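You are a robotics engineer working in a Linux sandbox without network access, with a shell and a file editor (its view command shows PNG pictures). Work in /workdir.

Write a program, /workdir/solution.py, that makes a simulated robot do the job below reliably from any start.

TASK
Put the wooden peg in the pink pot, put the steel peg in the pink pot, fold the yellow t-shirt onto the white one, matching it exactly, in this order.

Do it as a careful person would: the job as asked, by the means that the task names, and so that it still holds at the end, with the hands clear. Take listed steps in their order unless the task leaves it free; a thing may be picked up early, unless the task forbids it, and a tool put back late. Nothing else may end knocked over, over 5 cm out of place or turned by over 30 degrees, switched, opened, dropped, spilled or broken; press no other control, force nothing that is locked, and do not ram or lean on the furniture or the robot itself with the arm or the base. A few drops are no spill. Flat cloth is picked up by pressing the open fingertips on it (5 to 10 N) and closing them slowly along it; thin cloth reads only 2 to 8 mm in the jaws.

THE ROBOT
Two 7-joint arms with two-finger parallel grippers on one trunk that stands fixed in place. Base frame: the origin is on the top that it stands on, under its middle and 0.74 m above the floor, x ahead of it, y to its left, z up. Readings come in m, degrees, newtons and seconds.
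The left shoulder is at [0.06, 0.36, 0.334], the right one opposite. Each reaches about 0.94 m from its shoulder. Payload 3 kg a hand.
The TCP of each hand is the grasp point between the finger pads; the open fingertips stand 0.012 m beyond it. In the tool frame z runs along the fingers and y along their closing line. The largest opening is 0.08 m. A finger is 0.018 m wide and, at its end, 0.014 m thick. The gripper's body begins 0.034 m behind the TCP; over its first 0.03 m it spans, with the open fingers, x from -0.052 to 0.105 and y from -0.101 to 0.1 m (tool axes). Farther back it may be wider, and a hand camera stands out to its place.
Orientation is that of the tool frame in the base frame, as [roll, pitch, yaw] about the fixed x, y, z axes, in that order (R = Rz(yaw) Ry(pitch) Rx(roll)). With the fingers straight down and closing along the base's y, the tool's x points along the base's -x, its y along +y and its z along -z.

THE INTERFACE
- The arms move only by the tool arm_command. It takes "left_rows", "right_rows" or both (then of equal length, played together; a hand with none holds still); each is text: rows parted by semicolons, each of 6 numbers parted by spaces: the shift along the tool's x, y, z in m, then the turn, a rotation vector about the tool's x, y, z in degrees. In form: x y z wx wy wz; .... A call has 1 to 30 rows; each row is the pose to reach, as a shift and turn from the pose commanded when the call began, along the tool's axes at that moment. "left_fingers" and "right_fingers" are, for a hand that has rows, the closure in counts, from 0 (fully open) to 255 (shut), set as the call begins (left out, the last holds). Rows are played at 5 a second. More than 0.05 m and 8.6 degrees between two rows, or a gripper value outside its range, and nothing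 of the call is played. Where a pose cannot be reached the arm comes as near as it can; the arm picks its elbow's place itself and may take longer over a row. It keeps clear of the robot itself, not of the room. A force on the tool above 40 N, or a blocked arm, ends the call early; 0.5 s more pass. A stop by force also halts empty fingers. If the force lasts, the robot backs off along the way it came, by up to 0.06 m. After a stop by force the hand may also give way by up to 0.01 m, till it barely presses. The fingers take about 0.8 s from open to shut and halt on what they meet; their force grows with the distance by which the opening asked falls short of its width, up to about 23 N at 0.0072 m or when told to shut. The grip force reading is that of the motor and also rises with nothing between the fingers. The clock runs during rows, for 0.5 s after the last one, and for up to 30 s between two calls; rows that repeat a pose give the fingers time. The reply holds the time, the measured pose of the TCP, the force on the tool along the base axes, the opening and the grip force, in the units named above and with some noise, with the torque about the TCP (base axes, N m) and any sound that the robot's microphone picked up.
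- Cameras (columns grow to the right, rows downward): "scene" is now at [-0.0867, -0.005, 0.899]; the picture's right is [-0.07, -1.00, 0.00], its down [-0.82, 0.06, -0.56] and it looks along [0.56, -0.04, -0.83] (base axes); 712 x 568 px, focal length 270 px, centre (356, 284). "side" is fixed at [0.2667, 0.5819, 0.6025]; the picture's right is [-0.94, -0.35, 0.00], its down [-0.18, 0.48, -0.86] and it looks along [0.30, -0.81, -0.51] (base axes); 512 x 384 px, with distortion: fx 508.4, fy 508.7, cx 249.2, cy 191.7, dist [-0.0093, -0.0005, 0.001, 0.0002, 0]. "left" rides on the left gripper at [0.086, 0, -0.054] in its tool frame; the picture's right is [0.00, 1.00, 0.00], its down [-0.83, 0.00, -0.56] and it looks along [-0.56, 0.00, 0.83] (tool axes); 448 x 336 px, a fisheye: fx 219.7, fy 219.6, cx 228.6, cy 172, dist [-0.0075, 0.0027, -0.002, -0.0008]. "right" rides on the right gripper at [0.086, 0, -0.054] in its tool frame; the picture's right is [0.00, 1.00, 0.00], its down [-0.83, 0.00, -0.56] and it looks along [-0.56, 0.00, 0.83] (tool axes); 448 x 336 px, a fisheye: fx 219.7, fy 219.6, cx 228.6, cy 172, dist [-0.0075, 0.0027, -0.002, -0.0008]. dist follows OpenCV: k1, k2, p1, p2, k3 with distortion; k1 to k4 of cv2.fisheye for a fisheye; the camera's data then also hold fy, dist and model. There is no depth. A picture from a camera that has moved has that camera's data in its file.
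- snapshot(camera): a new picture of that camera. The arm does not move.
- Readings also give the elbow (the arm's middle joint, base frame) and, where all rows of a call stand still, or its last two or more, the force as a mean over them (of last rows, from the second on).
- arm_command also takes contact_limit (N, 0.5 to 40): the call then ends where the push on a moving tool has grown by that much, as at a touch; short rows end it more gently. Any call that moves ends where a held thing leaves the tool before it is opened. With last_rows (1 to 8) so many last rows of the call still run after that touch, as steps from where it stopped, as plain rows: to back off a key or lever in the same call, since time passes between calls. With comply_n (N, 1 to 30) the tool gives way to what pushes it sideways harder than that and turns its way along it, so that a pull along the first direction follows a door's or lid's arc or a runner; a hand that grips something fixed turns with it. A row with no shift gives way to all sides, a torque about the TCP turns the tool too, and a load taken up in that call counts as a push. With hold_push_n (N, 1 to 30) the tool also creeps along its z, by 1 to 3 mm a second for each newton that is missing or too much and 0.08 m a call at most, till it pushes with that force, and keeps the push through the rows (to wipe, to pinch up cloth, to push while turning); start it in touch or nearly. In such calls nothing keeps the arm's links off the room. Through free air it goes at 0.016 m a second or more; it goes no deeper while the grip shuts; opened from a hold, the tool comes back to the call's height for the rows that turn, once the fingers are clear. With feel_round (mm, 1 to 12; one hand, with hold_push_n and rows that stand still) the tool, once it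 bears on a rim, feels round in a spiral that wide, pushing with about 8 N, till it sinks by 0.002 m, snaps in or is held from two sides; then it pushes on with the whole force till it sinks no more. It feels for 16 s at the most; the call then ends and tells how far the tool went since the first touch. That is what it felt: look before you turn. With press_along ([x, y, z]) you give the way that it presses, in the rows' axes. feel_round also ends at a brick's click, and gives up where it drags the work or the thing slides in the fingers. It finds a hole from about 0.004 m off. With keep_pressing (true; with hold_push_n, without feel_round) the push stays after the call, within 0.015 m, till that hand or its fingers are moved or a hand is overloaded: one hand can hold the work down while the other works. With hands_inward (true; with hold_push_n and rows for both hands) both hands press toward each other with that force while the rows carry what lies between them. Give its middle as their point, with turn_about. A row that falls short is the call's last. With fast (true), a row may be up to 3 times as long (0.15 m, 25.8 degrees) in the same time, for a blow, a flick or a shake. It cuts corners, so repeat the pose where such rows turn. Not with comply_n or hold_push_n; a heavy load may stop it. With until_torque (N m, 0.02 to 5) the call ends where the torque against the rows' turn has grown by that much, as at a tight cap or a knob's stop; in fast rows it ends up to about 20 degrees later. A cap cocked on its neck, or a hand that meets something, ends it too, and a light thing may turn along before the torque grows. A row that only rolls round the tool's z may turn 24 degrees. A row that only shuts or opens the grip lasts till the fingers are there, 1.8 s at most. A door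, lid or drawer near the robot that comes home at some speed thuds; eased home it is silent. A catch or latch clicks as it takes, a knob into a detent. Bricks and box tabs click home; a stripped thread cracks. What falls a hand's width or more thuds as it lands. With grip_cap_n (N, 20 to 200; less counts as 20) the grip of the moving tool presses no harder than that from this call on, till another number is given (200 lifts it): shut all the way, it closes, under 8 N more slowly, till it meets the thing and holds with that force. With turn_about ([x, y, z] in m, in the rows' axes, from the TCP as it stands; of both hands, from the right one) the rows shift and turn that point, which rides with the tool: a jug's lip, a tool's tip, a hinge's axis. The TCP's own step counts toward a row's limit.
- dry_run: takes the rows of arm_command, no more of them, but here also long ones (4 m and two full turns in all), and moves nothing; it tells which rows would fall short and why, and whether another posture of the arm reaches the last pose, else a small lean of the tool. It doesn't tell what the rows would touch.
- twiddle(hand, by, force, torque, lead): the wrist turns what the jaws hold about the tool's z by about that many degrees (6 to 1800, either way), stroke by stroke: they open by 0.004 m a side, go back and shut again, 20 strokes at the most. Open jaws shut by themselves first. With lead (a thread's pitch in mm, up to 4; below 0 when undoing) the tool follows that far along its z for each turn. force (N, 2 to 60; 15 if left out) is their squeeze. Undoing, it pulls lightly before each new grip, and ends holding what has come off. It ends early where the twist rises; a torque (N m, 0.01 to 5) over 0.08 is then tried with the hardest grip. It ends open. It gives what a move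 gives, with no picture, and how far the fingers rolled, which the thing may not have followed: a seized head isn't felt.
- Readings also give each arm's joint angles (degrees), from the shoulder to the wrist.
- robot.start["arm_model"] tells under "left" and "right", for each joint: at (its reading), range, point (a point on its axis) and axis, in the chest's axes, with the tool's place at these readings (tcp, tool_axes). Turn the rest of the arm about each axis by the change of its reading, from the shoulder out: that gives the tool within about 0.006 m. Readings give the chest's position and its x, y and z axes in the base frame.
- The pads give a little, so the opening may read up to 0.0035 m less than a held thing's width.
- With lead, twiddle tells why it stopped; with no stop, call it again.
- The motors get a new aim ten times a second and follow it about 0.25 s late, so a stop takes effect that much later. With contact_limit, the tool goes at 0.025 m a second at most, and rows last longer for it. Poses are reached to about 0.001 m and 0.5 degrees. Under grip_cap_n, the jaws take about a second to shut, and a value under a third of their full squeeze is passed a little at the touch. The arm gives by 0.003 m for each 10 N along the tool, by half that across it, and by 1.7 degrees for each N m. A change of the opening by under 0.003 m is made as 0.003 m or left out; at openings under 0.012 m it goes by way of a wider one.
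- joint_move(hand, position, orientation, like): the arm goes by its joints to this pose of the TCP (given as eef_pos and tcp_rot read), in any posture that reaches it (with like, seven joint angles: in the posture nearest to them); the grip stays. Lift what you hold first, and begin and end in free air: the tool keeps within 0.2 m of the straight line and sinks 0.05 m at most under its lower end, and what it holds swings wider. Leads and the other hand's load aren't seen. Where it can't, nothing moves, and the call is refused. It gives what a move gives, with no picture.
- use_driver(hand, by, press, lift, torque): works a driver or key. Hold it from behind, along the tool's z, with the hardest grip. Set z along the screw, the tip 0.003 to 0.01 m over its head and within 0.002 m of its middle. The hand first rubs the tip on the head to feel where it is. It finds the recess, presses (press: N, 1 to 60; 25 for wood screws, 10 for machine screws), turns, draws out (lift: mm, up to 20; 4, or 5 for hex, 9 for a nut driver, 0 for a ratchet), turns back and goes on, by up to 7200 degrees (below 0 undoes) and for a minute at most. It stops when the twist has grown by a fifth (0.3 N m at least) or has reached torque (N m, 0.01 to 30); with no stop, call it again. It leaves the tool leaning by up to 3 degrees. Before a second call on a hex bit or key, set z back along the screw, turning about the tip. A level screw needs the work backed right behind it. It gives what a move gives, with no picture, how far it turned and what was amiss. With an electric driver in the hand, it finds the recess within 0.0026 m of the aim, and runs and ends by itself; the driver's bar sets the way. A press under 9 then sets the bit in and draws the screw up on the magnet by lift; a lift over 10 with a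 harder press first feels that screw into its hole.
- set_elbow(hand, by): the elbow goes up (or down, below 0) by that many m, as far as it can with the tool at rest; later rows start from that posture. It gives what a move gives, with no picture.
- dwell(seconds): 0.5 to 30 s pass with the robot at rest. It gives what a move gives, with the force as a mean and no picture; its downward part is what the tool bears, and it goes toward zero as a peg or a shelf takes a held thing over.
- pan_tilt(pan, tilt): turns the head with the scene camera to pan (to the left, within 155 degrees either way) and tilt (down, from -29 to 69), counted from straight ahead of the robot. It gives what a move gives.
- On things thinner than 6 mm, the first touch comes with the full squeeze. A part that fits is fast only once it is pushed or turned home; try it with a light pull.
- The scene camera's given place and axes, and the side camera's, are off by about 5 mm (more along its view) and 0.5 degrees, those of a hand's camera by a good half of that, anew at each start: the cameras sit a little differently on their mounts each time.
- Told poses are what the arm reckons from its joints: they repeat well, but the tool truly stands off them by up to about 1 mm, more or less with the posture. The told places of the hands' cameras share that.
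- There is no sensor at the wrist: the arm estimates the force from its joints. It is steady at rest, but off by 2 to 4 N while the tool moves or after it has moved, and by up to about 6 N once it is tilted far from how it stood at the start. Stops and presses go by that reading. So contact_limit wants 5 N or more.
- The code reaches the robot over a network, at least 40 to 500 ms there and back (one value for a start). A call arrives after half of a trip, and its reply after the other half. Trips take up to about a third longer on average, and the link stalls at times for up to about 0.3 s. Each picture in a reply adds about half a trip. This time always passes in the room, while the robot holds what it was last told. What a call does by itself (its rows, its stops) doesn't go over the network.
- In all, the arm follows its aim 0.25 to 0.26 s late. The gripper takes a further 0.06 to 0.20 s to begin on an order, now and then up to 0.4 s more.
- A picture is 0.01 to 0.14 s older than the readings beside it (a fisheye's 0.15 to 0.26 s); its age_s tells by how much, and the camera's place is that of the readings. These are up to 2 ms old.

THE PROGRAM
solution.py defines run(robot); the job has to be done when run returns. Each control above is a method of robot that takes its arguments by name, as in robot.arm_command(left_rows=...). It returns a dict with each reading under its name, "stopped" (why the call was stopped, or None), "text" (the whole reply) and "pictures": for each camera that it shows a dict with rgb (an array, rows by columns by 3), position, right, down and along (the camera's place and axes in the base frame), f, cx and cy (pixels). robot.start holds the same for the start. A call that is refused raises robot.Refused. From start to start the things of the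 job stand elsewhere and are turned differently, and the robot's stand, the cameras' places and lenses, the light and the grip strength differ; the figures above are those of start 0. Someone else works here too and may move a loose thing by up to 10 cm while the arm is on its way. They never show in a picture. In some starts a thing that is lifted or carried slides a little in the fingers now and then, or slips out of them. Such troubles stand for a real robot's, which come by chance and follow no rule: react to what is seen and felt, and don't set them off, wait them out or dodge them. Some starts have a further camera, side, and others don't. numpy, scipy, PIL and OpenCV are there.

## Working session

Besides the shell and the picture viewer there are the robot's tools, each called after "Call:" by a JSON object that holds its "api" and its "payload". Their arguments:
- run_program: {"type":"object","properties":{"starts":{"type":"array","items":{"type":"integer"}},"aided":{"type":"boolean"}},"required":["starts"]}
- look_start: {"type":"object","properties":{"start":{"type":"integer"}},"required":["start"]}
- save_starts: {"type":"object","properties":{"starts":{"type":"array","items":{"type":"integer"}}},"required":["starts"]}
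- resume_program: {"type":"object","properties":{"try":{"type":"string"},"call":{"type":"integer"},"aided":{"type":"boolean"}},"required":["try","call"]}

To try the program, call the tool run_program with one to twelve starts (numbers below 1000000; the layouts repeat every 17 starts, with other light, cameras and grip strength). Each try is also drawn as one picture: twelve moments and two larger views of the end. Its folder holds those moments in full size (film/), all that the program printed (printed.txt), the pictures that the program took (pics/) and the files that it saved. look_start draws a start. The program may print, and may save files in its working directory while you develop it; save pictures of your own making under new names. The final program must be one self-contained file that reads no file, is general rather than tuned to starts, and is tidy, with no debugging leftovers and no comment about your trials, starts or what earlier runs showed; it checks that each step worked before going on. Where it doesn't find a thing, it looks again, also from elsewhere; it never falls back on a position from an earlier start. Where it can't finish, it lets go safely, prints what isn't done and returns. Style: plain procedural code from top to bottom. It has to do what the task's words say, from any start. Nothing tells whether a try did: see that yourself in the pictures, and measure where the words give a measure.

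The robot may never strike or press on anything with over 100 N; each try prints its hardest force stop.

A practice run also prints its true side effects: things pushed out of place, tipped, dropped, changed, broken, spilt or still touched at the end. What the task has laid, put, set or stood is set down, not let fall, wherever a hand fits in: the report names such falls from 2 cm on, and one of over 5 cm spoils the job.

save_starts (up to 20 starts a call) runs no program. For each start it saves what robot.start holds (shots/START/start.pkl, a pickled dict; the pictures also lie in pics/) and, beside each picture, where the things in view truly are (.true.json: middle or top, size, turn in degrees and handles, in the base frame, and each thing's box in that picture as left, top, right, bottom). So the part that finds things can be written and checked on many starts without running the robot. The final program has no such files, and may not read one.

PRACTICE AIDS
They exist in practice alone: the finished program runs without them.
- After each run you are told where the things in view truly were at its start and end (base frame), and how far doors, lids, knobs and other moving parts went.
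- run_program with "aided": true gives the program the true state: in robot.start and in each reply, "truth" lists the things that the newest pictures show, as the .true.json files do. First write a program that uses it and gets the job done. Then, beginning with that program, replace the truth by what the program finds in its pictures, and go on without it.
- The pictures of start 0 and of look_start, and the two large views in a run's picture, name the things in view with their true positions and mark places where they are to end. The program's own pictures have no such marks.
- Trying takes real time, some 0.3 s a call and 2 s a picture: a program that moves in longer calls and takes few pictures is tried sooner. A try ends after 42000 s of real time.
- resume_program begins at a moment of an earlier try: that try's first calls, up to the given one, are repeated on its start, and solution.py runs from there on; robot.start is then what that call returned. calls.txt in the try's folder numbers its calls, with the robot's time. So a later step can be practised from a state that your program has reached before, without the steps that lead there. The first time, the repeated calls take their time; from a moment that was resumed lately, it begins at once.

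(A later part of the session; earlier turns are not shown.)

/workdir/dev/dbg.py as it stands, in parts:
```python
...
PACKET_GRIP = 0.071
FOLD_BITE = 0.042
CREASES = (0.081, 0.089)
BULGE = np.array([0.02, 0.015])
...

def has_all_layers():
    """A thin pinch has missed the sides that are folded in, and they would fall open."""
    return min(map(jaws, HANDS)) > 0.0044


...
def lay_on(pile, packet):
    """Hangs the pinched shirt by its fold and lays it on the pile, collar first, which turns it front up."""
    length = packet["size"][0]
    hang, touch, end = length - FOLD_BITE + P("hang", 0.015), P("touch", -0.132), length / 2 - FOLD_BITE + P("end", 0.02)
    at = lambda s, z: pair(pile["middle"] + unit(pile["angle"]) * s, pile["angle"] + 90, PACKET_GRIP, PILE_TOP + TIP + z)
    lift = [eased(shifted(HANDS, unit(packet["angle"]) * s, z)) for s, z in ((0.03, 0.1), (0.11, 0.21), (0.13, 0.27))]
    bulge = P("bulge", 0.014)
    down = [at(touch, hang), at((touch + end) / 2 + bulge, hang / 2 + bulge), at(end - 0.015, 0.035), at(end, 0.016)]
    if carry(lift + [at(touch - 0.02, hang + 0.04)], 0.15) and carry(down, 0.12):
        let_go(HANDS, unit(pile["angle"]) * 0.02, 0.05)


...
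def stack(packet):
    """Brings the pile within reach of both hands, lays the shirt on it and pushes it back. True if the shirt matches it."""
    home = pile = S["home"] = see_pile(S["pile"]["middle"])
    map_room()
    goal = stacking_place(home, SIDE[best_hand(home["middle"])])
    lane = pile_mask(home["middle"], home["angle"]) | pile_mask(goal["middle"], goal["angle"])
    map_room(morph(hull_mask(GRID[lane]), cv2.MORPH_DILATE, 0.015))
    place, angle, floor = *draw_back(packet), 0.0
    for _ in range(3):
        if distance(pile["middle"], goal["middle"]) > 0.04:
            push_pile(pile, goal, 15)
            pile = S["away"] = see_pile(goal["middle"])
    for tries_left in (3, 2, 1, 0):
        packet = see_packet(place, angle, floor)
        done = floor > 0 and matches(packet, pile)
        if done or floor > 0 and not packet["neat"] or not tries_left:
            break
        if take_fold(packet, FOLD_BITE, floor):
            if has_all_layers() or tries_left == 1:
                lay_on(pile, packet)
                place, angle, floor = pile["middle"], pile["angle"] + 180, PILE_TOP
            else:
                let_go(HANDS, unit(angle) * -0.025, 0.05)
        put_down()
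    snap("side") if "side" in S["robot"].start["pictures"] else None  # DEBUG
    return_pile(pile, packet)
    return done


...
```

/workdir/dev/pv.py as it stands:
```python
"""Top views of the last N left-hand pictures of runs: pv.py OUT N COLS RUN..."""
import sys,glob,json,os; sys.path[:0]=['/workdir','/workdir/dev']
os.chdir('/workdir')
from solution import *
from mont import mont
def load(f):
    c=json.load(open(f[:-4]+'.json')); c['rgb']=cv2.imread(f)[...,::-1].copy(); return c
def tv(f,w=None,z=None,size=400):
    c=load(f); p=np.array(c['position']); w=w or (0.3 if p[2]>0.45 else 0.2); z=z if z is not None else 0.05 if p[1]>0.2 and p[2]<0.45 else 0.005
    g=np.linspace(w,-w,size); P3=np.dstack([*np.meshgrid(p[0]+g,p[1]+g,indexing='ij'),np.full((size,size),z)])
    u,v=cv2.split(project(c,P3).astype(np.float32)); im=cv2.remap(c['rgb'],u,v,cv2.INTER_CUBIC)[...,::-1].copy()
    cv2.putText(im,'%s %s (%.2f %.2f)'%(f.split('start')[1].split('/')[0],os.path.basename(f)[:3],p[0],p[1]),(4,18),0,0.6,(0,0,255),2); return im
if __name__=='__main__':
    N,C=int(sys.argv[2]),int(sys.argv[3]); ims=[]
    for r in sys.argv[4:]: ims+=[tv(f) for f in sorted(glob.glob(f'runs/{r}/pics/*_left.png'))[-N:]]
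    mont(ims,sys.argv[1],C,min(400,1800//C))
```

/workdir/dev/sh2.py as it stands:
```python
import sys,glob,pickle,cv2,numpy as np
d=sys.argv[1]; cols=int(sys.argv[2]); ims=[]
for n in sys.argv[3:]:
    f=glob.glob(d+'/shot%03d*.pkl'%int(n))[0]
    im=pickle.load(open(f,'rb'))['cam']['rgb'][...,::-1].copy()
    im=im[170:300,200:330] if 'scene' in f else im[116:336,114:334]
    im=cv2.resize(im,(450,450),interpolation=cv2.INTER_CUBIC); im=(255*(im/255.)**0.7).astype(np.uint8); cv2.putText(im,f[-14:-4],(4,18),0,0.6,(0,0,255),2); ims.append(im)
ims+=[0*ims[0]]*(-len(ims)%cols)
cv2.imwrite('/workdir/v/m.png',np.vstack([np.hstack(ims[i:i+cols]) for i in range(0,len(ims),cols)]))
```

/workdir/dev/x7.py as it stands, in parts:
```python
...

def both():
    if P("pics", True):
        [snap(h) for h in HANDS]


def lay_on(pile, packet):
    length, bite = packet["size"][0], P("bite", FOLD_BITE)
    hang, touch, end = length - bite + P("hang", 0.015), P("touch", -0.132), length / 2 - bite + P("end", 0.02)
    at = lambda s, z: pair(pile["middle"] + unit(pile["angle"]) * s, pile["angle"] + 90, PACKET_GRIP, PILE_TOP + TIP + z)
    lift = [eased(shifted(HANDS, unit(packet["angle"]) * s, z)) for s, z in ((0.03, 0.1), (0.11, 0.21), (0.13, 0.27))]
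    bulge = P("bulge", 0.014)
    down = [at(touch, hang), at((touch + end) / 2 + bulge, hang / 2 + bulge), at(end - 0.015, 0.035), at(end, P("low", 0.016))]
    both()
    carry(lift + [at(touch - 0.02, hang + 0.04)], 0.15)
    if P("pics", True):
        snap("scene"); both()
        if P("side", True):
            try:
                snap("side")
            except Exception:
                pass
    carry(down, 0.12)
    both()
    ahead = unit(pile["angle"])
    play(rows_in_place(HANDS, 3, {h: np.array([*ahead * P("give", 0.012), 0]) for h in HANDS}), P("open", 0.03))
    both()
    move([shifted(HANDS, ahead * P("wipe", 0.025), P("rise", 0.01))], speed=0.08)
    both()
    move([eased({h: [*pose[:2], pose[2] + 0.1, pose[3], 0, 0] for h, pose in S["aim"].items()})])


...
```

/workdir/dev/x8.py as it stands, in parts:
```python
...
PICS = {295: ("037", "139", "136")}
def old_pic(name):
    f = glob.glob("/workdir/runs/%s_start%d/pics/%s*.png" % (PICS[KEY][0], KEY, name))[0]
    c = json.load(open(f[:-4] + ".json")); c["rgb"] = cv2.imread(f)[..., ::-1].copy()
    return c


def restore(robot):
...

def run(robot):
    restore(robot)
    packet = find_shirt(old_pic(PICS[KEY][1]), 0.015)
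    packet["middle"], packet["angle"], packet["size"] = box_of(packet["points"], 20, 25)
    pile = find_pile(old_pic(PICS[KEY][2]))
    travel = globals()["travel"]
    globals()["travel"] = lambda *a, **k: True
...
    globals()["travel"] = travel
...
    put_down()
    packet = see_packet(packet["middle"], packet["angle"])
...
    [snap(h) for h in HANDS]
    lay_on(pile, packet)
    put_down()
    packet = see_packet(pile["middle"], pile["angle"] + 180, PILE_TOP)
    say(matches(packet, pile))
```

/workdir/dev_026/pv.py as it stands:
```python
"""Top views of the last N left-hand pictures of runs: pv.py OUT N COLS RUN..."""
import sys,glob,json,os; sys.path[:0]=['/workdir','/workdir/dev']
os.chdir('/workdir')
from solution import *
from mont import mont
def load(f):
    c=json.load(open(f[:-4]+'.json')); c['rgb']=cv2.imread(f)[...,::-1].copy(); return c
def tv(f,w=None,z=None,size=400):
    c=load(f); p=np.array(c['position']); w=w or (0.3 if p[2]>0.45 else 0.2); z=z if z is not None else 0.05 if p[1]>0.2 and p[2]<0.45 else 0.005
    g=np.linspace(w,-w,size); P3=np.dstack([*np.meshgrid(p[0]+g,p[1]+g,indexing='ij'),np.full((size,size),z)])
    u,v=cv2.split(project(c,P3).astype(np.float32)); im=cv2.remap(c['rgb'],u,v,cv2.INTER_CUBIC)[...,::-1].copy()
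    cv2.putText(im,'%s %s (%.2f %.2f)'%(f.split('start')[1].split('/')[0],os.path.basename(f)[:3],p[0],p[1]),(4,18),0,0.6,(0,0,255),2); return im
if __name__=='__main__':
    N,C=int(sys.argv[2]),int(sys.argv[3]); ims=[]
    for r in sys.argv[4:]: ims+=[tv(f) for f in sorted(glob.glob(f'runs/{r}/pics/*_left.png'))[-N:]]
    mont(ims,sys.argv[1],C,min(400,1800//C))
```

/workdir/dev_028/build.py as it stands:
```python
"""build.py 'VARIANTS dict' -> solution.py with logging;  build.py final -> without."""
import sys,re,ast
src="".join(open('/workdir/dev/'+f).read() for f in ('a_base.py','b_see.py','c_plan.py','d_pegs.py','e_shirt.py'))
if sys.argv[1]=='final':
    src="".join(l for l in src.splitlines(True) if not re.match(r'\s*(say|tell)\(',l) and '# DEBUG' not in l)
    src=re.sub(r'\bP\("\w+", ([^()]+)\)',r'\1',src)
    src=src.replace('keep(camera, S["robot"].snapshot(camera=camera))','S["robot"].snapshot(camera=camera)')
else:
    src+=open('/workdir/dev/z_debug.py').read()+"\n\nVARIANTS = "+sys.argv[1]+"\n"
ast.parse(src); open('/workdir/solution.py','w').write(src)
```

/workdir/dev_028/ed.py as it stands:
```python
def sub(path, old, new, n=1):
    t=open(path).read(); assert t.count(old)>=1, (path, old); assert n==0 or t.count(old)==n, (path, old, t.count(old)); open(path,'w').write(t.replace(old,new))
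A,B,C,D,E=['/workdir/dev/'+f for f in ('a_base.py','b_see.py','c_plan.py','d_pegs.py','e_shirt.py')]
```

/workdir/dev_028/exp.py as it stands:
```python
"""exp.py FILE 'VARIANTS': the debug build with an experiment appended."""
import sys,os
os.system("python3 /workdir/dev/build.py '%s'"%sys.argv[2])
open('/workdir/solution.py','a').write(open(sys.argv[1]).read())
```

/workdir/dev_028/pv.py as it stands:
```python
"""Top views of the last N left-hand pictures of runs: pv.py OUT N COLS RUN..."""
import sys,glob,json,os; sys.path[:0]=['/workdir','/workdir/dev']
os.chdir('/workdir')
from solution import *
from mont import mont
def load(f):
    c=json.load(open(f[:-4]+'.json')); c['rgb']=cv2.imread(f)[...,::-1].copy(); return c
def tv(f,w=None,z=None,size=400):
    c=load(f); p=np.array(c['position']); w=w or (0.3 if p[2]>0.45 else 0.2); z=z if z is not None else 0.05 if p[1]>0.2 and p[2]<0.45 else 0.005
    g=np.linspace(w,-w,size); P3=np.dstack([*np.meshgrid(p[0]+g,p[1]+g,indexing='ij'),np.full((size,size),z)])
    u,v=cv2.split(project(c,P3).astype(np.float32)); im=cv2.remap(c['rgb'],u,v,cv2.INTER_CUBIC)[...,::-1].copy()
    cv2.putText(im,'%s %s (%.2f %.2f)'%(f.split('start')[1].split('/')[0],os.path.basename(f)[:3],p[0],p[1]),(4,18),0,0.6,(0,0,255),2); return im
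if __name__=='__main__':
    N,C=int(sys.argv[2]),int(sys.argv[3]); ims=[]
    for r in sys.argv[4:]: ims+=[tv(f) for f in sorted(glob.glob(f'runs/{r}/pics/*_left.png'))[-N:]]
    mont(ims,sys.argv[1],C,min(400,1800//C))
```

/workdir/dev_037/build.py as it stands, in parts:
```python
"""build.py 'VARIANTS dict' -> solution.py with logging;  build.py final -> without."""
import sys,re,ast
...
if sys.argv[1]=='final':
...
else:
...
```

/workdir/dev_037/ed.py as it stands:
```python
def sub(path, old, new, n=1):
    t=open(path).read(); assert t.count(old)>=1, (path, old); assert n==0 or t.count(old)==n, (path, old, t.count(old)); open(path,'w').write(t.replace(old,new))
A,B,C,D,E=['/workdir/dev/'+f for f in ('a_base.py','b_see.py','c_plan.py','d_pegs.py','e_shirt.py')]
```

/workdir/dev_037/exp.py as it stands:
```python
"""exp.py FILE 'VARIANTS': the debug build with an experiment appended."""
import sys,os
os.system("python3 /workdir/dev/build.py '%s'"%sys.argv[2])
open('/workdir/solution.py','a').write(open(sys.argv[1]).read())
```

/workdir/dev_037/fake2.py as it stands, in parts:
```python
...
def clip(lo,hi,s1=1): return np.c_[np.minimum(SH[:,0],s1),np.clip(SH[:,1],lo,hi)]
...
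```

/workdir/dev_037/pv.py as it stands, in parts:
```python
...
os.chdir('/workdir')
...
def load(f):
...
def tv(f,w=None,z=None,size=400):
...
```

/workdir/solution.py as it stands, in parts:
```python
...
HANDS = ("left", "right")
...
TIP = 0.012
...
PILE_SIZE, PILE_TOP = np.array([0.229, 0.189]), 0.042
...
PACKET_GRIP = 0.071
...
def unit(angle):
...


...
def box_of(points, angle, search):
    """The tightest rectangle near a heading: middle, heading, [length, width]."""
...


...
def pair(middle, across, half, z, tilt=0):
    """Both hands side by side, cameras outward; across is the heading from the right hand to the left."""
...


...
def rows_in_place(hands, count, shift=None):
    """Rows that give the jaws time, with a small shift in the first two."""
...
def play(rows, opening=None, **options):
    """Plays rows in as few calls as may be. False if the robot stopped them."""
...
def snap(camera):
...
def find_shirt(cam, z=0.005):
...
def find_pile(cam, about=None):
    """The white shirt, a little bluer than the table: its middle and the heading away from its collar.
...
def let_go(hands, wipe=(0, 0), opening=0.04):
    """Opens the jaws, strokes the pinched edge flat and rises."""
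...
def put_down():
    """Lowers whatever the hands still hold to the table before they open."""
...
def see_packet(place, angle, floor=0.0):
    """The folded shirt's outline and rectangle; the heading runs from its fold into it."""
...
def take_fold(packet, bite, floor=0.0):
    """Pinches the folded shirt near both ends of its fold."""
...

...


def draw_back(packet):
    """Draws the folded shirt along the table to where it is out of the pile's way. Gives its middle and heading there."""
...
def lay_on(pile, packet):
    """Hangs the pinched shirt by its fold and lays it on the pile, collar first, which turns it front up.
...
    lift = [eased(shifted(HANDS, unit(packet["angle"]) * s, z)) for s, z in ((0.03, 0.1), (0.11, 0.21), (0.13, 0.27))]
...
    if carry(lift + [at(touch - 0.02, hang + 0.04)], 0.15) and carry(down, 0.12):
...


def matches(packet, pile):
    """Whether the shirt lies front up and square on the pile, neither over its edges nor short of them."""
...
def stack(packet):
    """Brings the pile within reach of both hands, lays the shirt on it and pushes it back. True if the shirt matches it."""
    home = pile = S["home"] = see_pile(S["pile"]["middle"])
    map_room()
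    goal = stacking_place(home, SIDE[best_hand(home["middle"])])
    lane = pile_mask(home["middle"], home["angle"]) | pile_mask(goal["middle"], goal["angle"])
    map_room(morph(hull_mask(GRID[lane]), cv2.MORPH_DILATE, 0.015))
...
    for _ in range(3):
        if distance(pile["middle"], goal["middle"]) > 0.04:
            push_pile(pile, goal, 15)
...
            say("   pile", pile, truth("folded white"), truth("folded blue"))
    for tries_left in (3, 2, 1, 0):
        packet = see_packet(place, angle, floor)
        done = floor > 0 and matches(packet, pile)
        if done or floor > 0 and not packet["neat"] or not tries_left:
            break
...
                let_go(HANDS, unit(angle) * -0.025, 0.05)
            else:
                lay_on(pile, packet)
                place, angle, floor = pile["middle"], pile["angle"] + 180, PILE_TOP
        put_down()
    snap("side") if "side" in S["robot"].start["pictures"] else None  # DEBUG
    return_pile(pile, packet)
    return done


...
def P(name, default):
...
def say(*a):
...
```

```bash
cd /workdir; d=$(ls -d runs/*_start295 | tail -1); cut -c1-200 $d/log.txt | tail -9; python3 dev/sh2.py $d 4 1 2 4 5 6 7 11 12; python3 - $d <<'EOF'
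import sys,glob; sys.path[:0]=['/workdir','/workdir/dev']
from pv import *
m=cv2.imread('v/m.png'); m[450:,1350:]=tv(sorted(glob.glob(sys.argv[1]+'/pics/*_left.png'))[-1],0.16,0.055,450); cv2.imwrite('v/m.png',m)
EOF
```

```text
[shut] t=260.1 real=102 | l 0.259 -0.006 0.020 -53 0 -0 F[-2.0, 0.5, 10.7] w0.0065 | r 0.344 -0.117 0.020 127 0 -1 F[-1.5, 1.7, 11.3] w0.0071
#1#2[carried] t=265.7 real=271 | l 0.398 0.312 0.278 -86 -0 -1 F[0.9, -0.6, -0.1] w0.0061 | r 0.405 0.172 0.278 94 0 1 F[0.8, 1.0, 0.6] w0.0068
#3#4#5[carried] t=271.1 real=644 | l 0.632 0.326 0.070 -87 0 -0 F[-1.4, 0.6, 2.1] w0.0061 | r 0.639 0.187 0.072 94 7 -8 F[0.0, 2.1, 0.6] w0.0068
#6#7#8#9#10#11   unwind left [121 -14 -90 115 -32 79 -48] [43 0.400 -18 117 -20 73 -57]
#12see: area 0.0399 print 0.0020 None
[see] t=286.3 real=805 | l 0.554 0.191 0.339 -90 -21 0 F[-0.9, -0.3, 1.9] w0.0799 | r 0.479 -0.324 0.299 94 0 -0 F[1.3, 2.4, 1.4] w0.0799
   packet [0.555 0.248] 186 [0.222 0.181] fill 0.993 True
   misfit [-0.0010 -0.005 0.006 0.007]
True
```

View /workdir/v/m.png

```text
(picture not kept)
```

```bash
cd /workdir; cat > /tmp/e.py <<'EOF'
exec(open('/workdir/dev/ed.py').read())
sub(A,'FOLD_BITE = 0.042\n','')
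sub(E,'''def has_all_layers():
    """A thin pinch has missed the sides that are folded in, and they would fall open."""
    return min(map(jaws, HANDS)) > 0.0044
''','''def bite_change():
    """How much deeper to pinch the fold anew; 0 if the pinch is good. A thin one has missed the sides that are folded in,
    and they would fall open. One that is thick in one hand holds a tuck, and the collar would hang askew."""
    thinner, thicker = sorted(map(jaws, HANDS))
    return 0.008 if thinner < 0.0044 else -0.008 if thicker > max(0.0075, thinner + 0.0013) else 0
''')
sub(E,'''    length = packet["size"][0]
    hang, touch, end = length - FOLD_BITE + P("hang", 0.015), P("touch", -0.132), length / 2 - FOLD_BITE + P("end", 0.02)
    at = lambda s, z: pair(pile["middle"] + unit(pile["angle"]) * s, pile["angle"] + 90, PACKET_GRIP, PILE_TOP + TIP + z)
''','''    ahead, length = unit(pile["angle"]), packet["size"][0]
    hang, touch, end = length - 0.02, -0.132, length / 2 - 0.02
    at = lambda s, z: pair(pile["middle"] + ahead * s, pile["angle"] + 90, PACKET_GRIP, PILE_TOP + TIP + z)
''')
sub(E,'''    bulge = P("bulge", 0.014)
    down = [at(touch, hang), at((touch + end) / 2 + bulge, hang / 2 + bulge), at(end - 0.015, 0.035), at(end, 0.016)]
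''','''    down = [at(touch, hang), at((touch + end) / 2 + 0.014, hang / 2 + 0.014), at(end - 0.015, 0.035), at(end, 0.016)]
''')
sub(E,'''        let_go(HANDS, unit(pile["angle"]) * 0.02, 0.05)
''','''        play(rows_in_place(HANDS, 3, dict.fromkeys(HANDS, np.array([*ahead * 0.013, 0]))), 0.032)
        let_go(HANDS, ahead * 0.025, 0.032)
''')
sub(E,'''    """Hangs the pinched shirt by its fold and lays it on the pile, collar first, which turns it front up."""''',
'''    """Hangs the pinched shirt by its fold and lays it on the pile, collar first, which turns it front up.
    The hands move on as they open, so that the near fingers push no ridge into it."""''')
sub(E,'''    place, angle, floor = *draw_back(packet), 0.0
''','''    place, angle, floor, bite = *draw_back(packet), 0.0, 0.035
''')
sub(E,'''        if take_fold(packet, FOLD_BITE, floor):
            if has_all_layers() or tries_left == 1:
                lay_on(pile, packet)
                place, angle, floor = pile["middle"], pile["angle"] + 180, PILE_TOP
            else:
                let_go(HANDS, unit(angle) * -0.025, 0.05)
''','''        if take_fold(packet, bite, floor):
            if bite_change() and tries_left > 1:
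                bite = np.clip(bite + bite_change(), 0.03, 0.045)
                let_go(HANDS, unit(angle) * -0.025, 0.05)
            else:
                lay_on(pile, packet)
                place, angle, floor = pile["middle"], pile["angle"] + 180, PILE_TOP
''')
s=open('/workdir/dev/x7.py').read()
s=s[:s.index('def both():')]+'''
def run(robot):
    restore(robot)
    packet = find_shirt(old_pic(PICS[KEY][1]), 0.015)
    packet["middle"], packet["angle"], packet["size"] = box_of(packet["points"], 20, 25)
    pile = find_pile(old_pic(PICS[KEY][2]))
    travel = globals()["travel"]
    globals()["travel"] = lambda *a, **k: True
    take_fold(packet, P("bite", 0.042))
    globals()["travel"] = travel
    say("change", bite_change())
    let_go(HANDS, unit(packet["angle"]) * -0.025, 0.05)
    put_down()
    packet = see_packet(packet["middle"], packet["angle"])
    take_fold(packet, P("bite2", 0.034))
    say("change", bite_change())
    [snap(h) for h in HANDS]
    lay_on(pile, packet)
    put_down()
    packet = see_packet(pile["middle"], pile["angle"] + 180, PILE_TOP)
    say(matches(packet, pile))
'''
open('/workdir/dev/x8.py','w').write(s)
EOF
python3 /tmp/e.py; python3 dev/exp.py dev/x8.py '{}'; grep -n FOLD_BITE solution.py
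```

```text
(no output)
```

Call:
{"api": "resume_program", "payload": {"try": "037_start295", "call": 112}}

```text
start 295: the program ran to its end; ended at 303 s after 19 calls; force stops 0; side effects: ws pile was pushed out of place; picture: runs/040_start295/film.png
truly, at the start (base frame, m): wooden peg middle [0.652, -0.125, 0.008], turned -101.0 degrees; pink pot middle [0.491, -0.21, 0.025], turned 76.0 degrees; steel peg middle [0.623, -0.309, 0.008], turned 17.0 degrees; yellow t-shirt middle [0.517, 0.161, 0.032], its own corners (two of the hem, then the upper outer ends) [[0.596, 0.165, 0.001], [0.524, 0.157, 0.001], [0.468, 0.259, 0.001], [0.572, 0.084, 0.001]], the middle of its top edge [0.433, 0.183, 0.005], 20% lying open
truly, at the end (base frame, m): wooden peg middle [0.492, -0.211, 0.012], turned -101.0 degrees; pink pot middle [0.491, -0.21, 0.025], turned 76.0 degrees; steel peg middle [0.493, -0.211, 0.028], turned -12.0 degrees; yellow t-shirt middle [0.572, 0.24, 0.055], its own corners (two of the hem, then the upper outer ends) [[0.5, 0.198, 0.051], [0.493, 0.285, 0.056], [0.543, 0.267, 0.053], [0.55, 0.189, 0.058]], the middle of its top edge [0.456, 0.204, 0.043], 28% lying open; folded white t-shirt middle [0.561, 0.247, 0.031], turned 92.0 degrees; folded blue t-shirt middle [0.56, 0.243, 0.01], turned 91.0 degrees
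```

```bash
cd /workdir; d=$(ls -d runs/*_start295 | tail -1); cut -c1-200 $d/log.txt | tail -22; python3 dev/sh2.py $d 4 1 2 3 4; python3 - $d <<'EOF'
import sys,glob; sys.path[:0]=['/workdir','/workdir/dev']
from pv import *
fs=sorted(glob.glob(sys.argv[1]+'/pics/*_left.png'))
m=cv2.imread('v/m.png'); m[:,1350:]=tv(fs[-1],0.16,0.055,450); m[:,:450]=tv(fs[-3],0.16,0.015,450); cv2.imwrite('v/m.png',m)
EOF
```

```text
   fit {middle:[0.542 0.544] angle:4 score:0.123} 3 0.966 0.050
   fit {middle:[0.554 0.252] angle:4 score:0.104} 1.880 1.000 0.045
[pressed] t=257.9 real=48 | l 0.244 -0.017 0.019 -53 0 0 F[-0.6, 0.8, 8.2] w0.0629 | r 0.330 -0.128 0.020 127 0 -1 F[-2.1, -0.1, 11.4] w0.0626
   change [-0.0003 0.0008]
[shut] t=259.9 real=112 | l 0.266 -0.001 0.019 -54 0 -0 F[-0.8, -0.8, 9.1] w0.0071 | r 0.352 -0.111 0.021 127 0 -1 F[0.7, 3.1, 11.3] w0.0085
change -0.008
#1see: area 0.0353 print 0.0000 None
[see] t=270.7 real=240 | l 0.357 -0.081 0.338 -90 -21 0 F[-0.4, 1.0, 0.7] w0.0796 | r 0.479 -0.323 0.299 127 0 -0 F[1.5, -0.6, -0.6] w0.0796
   packet [0.363 -0.016] 36 [0.200 0.177] fill 0.997 True
[pressed] t=276.8 real=294 | l 0.247 -0.014 0.019 -54 0 0 F[0.2, 2.4, 11.4] w0.0547 | r 0.331 -0.127 0.020 126 0 -1 F[0.1, 0.4, 10.8] w0.0544
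   change [-0.0005 0.0001]
[shut] t=278.9 real=352 | l 0.267 -0.001 0.019 -54 1 0 F[0.6, -0.3, 10.2] w0.0071 | r 0.350 -0.113 0.021 126 0 -1 F[1.4, -0.5, 13.8] w0.0075
change 0
#2#3[carried] t=284.2 real=486 | l 0.398 0.313 0.273 -87 -0 -1 F[-0.1, -0.3, 0.7] w0.0068 | r 0.406 0.172 0.275 94 1 1 F[0.4, 0.4, 0.8] w0.0071
[carried] t=288.9 real=611 | l 0.630 0.326 0.070 -87 -0 -0 F[-0.5, -0.3, 0.7] w0.0068 | r 0.637 0.187 0.072 93 6 -7 F[-0.5, 1.7, 4.6] w0.0071
   unwind left [121 -17 -90 115 -35 80 -46] [43 0.500 -18 116 -19 73 -58]
#4see: area 0.0394 print 0.0020 None
[see] t=302.1 real=788 | l 0.554 0.191 0.338 -90 -21 -0 F[-0.1, -0.6, 1.1] w0.0796 | r 0.479 -0.324 0.299 94 0 -0 F[0.5, 2.7, 0.0] w0.0796
   packet [0.558 0.247] 188 [0.218 0.183] fill 0.987 True
   misfit [0.0010 -0.006 0.0030 0.012]
True
```

View /workdir/v/m.png

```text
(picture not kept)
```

```bash
cd /workdir; cat > /tmp/e.py <<'EOF'
exec(open('/workdir/dev/ed.py').read())
sub(E,'''def bite_change():
    """How much deeper to pinch the fold anew; 0 if the pinch is good. A thin one has missed the sides that are folded in,
    and they would fall open. One that is thick in one hand holds a tuck, and the collar would hang askew."""
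    thinner, thicker = sorted(map(jaws, HANDS))
    return 0.008 if thinner < 0.0044 else -0.008 if thicker > max(0.0075, thinner + 0.0013) else 0
''','''def has_all_layers():
    """A thin pinch has missed the sides that are folded in, and they would fall open."""
    return min(map(jaws, HANDS)) > 0.004
''')
sub(E,'''            if bite_change() and tries_left > 1:
                bite = np.clip(bite + bite_change(), 0.03, 0.045)
                let_go(HANDS, unit(angle) * -0.025, 0.05)
            else:
                lay_on(pile, packet)
                place, angle, floor = pile["middle"], pile["angle"] + 180, PILE_TOP
''','''            if has_all_layers() or tries_left == 1:
                lay_on(pile, packet)
                place, angle, floor = pile["middle"], pile["angle"] + 180, PILE_TOP
            else:
                let_go(HANDS, unit(angle) * -0.025, 0.05)
                bite = 0.042
''')
sub(E,'''0.0, 0.035
''','''0.0, 0.034
''')
EOF
python3 /tmp/e.py; python3 dev/build.py '{}'; python3 dev/t11.py 009_start2 010_start104 2 2>&1 | tail -5; sed -n '/^def stack(/,/^def return_pile/p' dev/e_shirt.py
```

```text
see: area 0.0418 print 0.0016 None
   packet [0.545 0.491] 182 [0.222 0.191] fill 0.986 True
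   back {middle:[0.542 0.495] angle:0.500} {middle:[0.542 0.594] angle:4 score:0.137} None None
Not done: push the pile back to its place
252.99999999999997 4 [(22.8, 'left', [0.33, 0.4, 0.45], -104, np.float64(0.3)), (22.8, 'left', [0.33, 0.4, 0.45], -104, np.float64(0.3)), (22.8, 'left', [0.33, 0.4, 0.45], -104, np.float64(0.3)), (203.6, 'right', [0.67, 0.2, 0.08], -51, np.float64(0.79))]
def stack(packet):
    """Brings the pile within reach of both hands, lays the shirt on it and pushes it back. True if the shirt matches it."""
    home = pile = S["home"] = see_pile(S["pile"]["middle"])
    map_room()
    goal = stacking_place(home, SIDE[best_hand(home["middle"])])
    lane = pile_mask(home["middle"], home["angle"]) | pile_mask(goal["middle"], goal["angle"])
    map_room(morph(hull_mask(GRID[lane]), cv2.MORPH_DILATE, 0.015))
    place, angle, floor, bite = *draw_back(packet), 0.0, 0.034
    for _ in range(3):
        if distance(pile["middle"], goal["middle"]) > 0.04:
            push_pile(pile, goal, 15)
            pile = S["away"] = see_pile(goal["middle"], goal["angle"])
            say("   pile", pile, truth("folded white"), truth("folded blue"))
    for tries_left in (3, 2, 1, 0):
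        packet = see_packet(place, angle, floor)
        done = floor > 0 and matches(packet, pile)
        if done or floor > 0 and not packet["neat"] or not tries_left:
            break
        if take_fold(packet, bite, floor):
            if has_all_layers() or tries_left == 1:
                lay_on(pile, packet)
                place, angle, floor = pile["middle"], pile["angle"] + 180, PILE_TOP
            else:
                let_go(HANDS, unit(angle) * -0.025, 0.05)
                bite = 0.042
        put_down()
    snap("side") if "side" in S["robot"].start["pictures"] else None  # DEBUG
    return_pile(pile, packet)
    return done


def return_pile(pile, packet):
```

Call:
{"api": "run_program", "payload": {"starts": [303,304,295,245,321,298]}}

```text
start 303: the program ran to its end; ended at 293 s after 136 calls; force stops 0; side effects: none; picture: runs/041_start303/film.png
truly, at the start (base frame, m): wooden peg middle [0.645, -0.158, 0.008], turned -138.0 degrees; pink pot middle [0.521, -0.227, 0.025], turned -119.0 degrees; steel peg middle [0.647, -0.284, 0.008], turned 120.0 degrees; yellow t-shirt middle [0.517, 0.161, 0.032], its own corners (two of the hem, then the upper outer ends) [[0.596, 0.165, 0.001], [0.524, 0.157, 0.001], [0.468, 0.259, 0.001], [0.572, 0.084, 0.001]], the middle of its top edge [0.433, 0.183, 0.005], 20% lying open; folded white t-shirt middle [0.552, 0.493, 0.031], turned 95.0 degrees; folded blue t-shirt middle [0.551, 0.487, 0.01], turned 93.0 degrees
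truly, at the end (base frame, m): wooden peg middle [0.522, -0.225, 0.012], turned -137.0 degrees; pink pot middle [0.521, -0.227, 0.025], turned -119.0 degrees; steel peg middle [0.516, -0.23, 0.028], turned 131.0 degrees; yellow t-shirt middle [0.569, 0.504, 0.054], its own corners (two of the hem, then the upper outer ends) [[0.481, 0.457, 0.056], [0.466, 0.551, 0.047], [0.515, 0.554, 0.053], [0.54, 0.434, 0.058]], the middle of its top edge [0.458, 0.481, 0.045], 28% lying open; folded white t-shirt middle [0.547, 0.501, 0.031], turned 95.0 degrees; folded blue t-shirt middle [0.546, 0.495, 0.01], turned 94.0 degrees
Done.

start 304: the program ran to its end; ended at 300 s after 141 calls; force stops 1, the hardest at 58 N; side effects: none; picture: runs/041_start304/film.png
truly, at the start (base frame, m): wooden peg middle [0.219, -0.171, 0.008], turned 38.0 degrees; pink pot middle [0.083, -0.096, 0.025], turned 38.0 degrees; steel peg middle [0.151, -0.259, 0.008], turned 45.0 degrees; yellow t-shirt middle [0.338, 0.102, 0.032], its own corners (two of the hem, then the upper outer ends) [[0.397, 0.049, 0.001], [0.34, 0.094, 0.001], [0.372, 0.206, 0.001], [0.322, 0.009, 0.001]], the middle of its top edge [0.294, 0.177, 0.005], 20% lying open; folded white t-shirt middle [0.636, 0.349, 0.031], turned 46.0 degrees; folded blue t-shirt middle [0.634, 0.346, 0.01], turned 44.0 degrees
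truly, at the end (base frame, m): wooden peg middle [0.083, -0.097, 0.012], turned -23.0 degrees; pink pot middle [0.083, -0.096, 0.025], turned 38.0 degrees; steel peg middle [0.09, -0.101, 0.028], turned -21.0 degrees; yellow t-shirt middle [0.642, 0.339, 0.055], its own corners (two of the hem, then the upper outer ends) [[0.561, 0.375, 0.054], [0.637, 0.442, 0.051], [0.651, 0.408, 0.06], [0.59, 0.333, 0.054]], the middle of its top edge [0.558, 0.423, 0.042], 28% lying open; folded white t-shirt middle [0.64, 0.347, 0.031], turned 44.0 degrees; folded blue t-shirt middle [0.64, 0.344, 0.01], turned 43.0 degrees; blue washing trug middle [0.457, 0.617, 0.043], turned -45.0 degrees
Done.

start 295: the program ran to its end; ended at 312 s after 144 calls; force stops 0; side effects: none; picture: runs/041_start295/film.png
truly, at the start (base frame, m): wooden peg middle [0.652, -0.125, 0.008], turned -101.0 degrees; pink pot middle [0.491, -0.21, 0.025], turned 76.0 degrees; steel peg middle [0.623, -0.309, 0.008], turned 17.0 degrees; yellow t-shirt middle [0.517, 0.161, 0.032], its own corners (two of the hem, then the upper outer ends) [[0.596, 0.165, 0.001], [0.524, 0.157, 0.001], [0.468, 0.259, 0.001], [0.572, 0.084, 0.001]], the middle of its top edge [0.433, 0.183, 0.005], 20% lying open
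truly, at the end (base frame, m): wooden peg middle [0.493, -0.213, 0.012], turned -103.0 degrees; pink pot middle [0.491, -0.21, 0.025], turned 76.0 degrees; steel peg middle [0.49, -0.211, 0.028], turned -12.0 degrees; yellow t-shirt middle [0.564, 0.55, 0.055], its own corners (two of the hem, then the upper outer ends) [[0.491, 0.517, 0.049], [0.494, 0.589, 0.053], [0.529, 0.604, 0.061], [0.53, 0.488, 0.058]], the middle of its top edge [0.446, 0.535, 0.043], 27% lying open; folded white t-shirt middle [0.552, 0.553, 0.031], turned 91.0 degrees; folded blue t-shirt middle [0.552, 0.549, 0.01], turned 91.0 degrees; blue washing trug middle [0.265, 0.606, 0.043], turned 0.0 degrees
Done.

start 245: the program ran to its end; ended at 299 s after 133 calls; force stops 0; side effects: none; picture: runs/041_start245/film.png
truly, at the start (base frame, m): wooden peg middle [0.645, -0.139, 0.008], turned 1.0 degrees; pink pot middle [0.507, -0.194, 0.025], turned -15.0 degrees; steel peg middle [0.62, -0.25, 0.008], turned 90.0 degrees; yellow t-shirt middle [0.517, 0.161, 0.032], its own corners (two of the hem, then the upper outer ends) [[0.596, 0.165, 0.001], [0.524, 0.157, 0.001], [0.468, 0.259, 0.001], [0.572, 0.084, 0.001]], the middle of its top edge [0.433, 0.183, 0.005], 20% lying open
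truly, at the end (base frame, m): wooden peg middle [0.509, -0.192, 0.012], turned 6.0 degrees; pink pot middle [0.507, -0.194, 0.025], turned -15.0 degrees; steel peg middle [0.671, -0.279, 0.008], turned 90.0 degrees; yellow t-shirt middle [0.569, 0.563, 0.056], its own corners (two of the hem, then the upper outer ends) [[0.475, 0.529, 0.052], [0.499, 0.619, 0.056], [0.541, 0.614, 0.066], [0.536, 0.507, 0.057]], the middle of its top edge [0.453, 0.562, 0.043], 27% lying open; folded white t-shirt middle [0.551, 0.564, 0.031], turned 89.0 degrees; folded blue t-shirt middle [0.552, 0.562, 0.01], turned 88.0 degrees
Done.

start 321: the program ran to its end; ended at 341 s after 151 calls; force stops 0; side effects: none; picture: runs/041_start321/film.png
truly, at the start (base frame, m): wooden peg middle [0.219, -0.171, 0.008], turned 38.0 degrees; pink pot middle [0.083, -0.096, 0.025], turned 38.0 degrees; steel peg middle [0.151, -0.259, 0.008], turned 45.0 degrees; yellow t-shirt middle [0.338, 0.102, 0.032], its own corners (two of the hem, then the upper outer ends) [[0.397, 0.049, 0.001], [0.34, 0.094, 0.001], [0.372, 0.206, 0.001], [0.322, 0.009, 0.001]], the middle of its top edge [0.294, 0.177, 0.005], 20% lying open; folded white t-shirt middle [0.636, 0.349, 0.031], turned 46.0 degrees; folded blue t-shirt middle [0.634, 0.346, 0.01], turned 44.0 degrees
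truly, at the end (base frame, m): wooden peg middle [0.084, -0.094, 0.012], turned -23.0 degrees; pink pot middle [0.083, -0.096, 0.025], turned 38.0 degrees; steel peg middle [0.086, -0.096, 0.028], turned -24.0 degrees; yellow t-shirt middle [0.649, 0.346, 0.055], its own corners (two of the hem, then the upper outer ends) [[0.564, 0.359, 0.05], [0.625, 0.432, 0.058], [0.669, 0.418, 0.053], [0.597, 0.337, 0.062]], the middle of its top edge [0.566, 0.424, 0.043], 28% lying open; folded white t-shirt middle [0.639, 0.349, 0.031], turned 45.0 degrees; folded blue t-shirt middle [0.639, 0.346, 0.01], turned 44.0 degrees; blue washing trug middle [0.457, 0.617, 0.043], turned -45.0 degrees
Done.

start 298: the program ran to its end; ended at 316 s after 143 calls; force stops 1, the hardest at 51 N; side effects: none; picture: runs/041_start298/film.png
truly, at the start (base frame, m): wooden peg middle [0.645, -0.162, 0.008], turned 172.0 degrees; pink pot middle [0.471, -0.222, 0.025], turned 69.0 degrees; steel peg middle [0.631, -0.299, 0.008], turned -157.0 degrees; yellow t-shirt middle [0.523, 0.179, 0.032], its own corners (two of the hem, then the upper outer ends) [[0.444, 0.175, 0.001], [0.516, 0.183, 0.001], [0.572, 0.081, 0.001], [0.468, 0.256, 0.001]], the middle of its top edge [0.607, 0.157, 0.005], 20% lying open
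truly, at the end (base frame, m): wooden peg middle [0.471, -0.223, 0.012], turned 172.0 degrees; pink pot middle [0.471, -0.222, 0.025], turned 69.0 degrees; steel peg middle [0.471, -0.224, 0.028], turned -97.0 degrees; yellow t-shirt middle [0.569, 0.591, 0.056], its own corners (two of the hem, then the upper outer ends) [[0.494, 0.561, 0.055], [0.476, 0.639, 0.047], [0.526, 0.667, 0.06], [0.554, 0.527, 0.06]], the middle of its top edge [0.448, 0.596, 0.043], 27% lying open; folded white t-shirt middle [0.549, 0.59, 0.031], turned 91.0 degrees; folded blue t-shirt middle [0.549, 0.587, 0.01], turned 90.0 degrees
Done.
```

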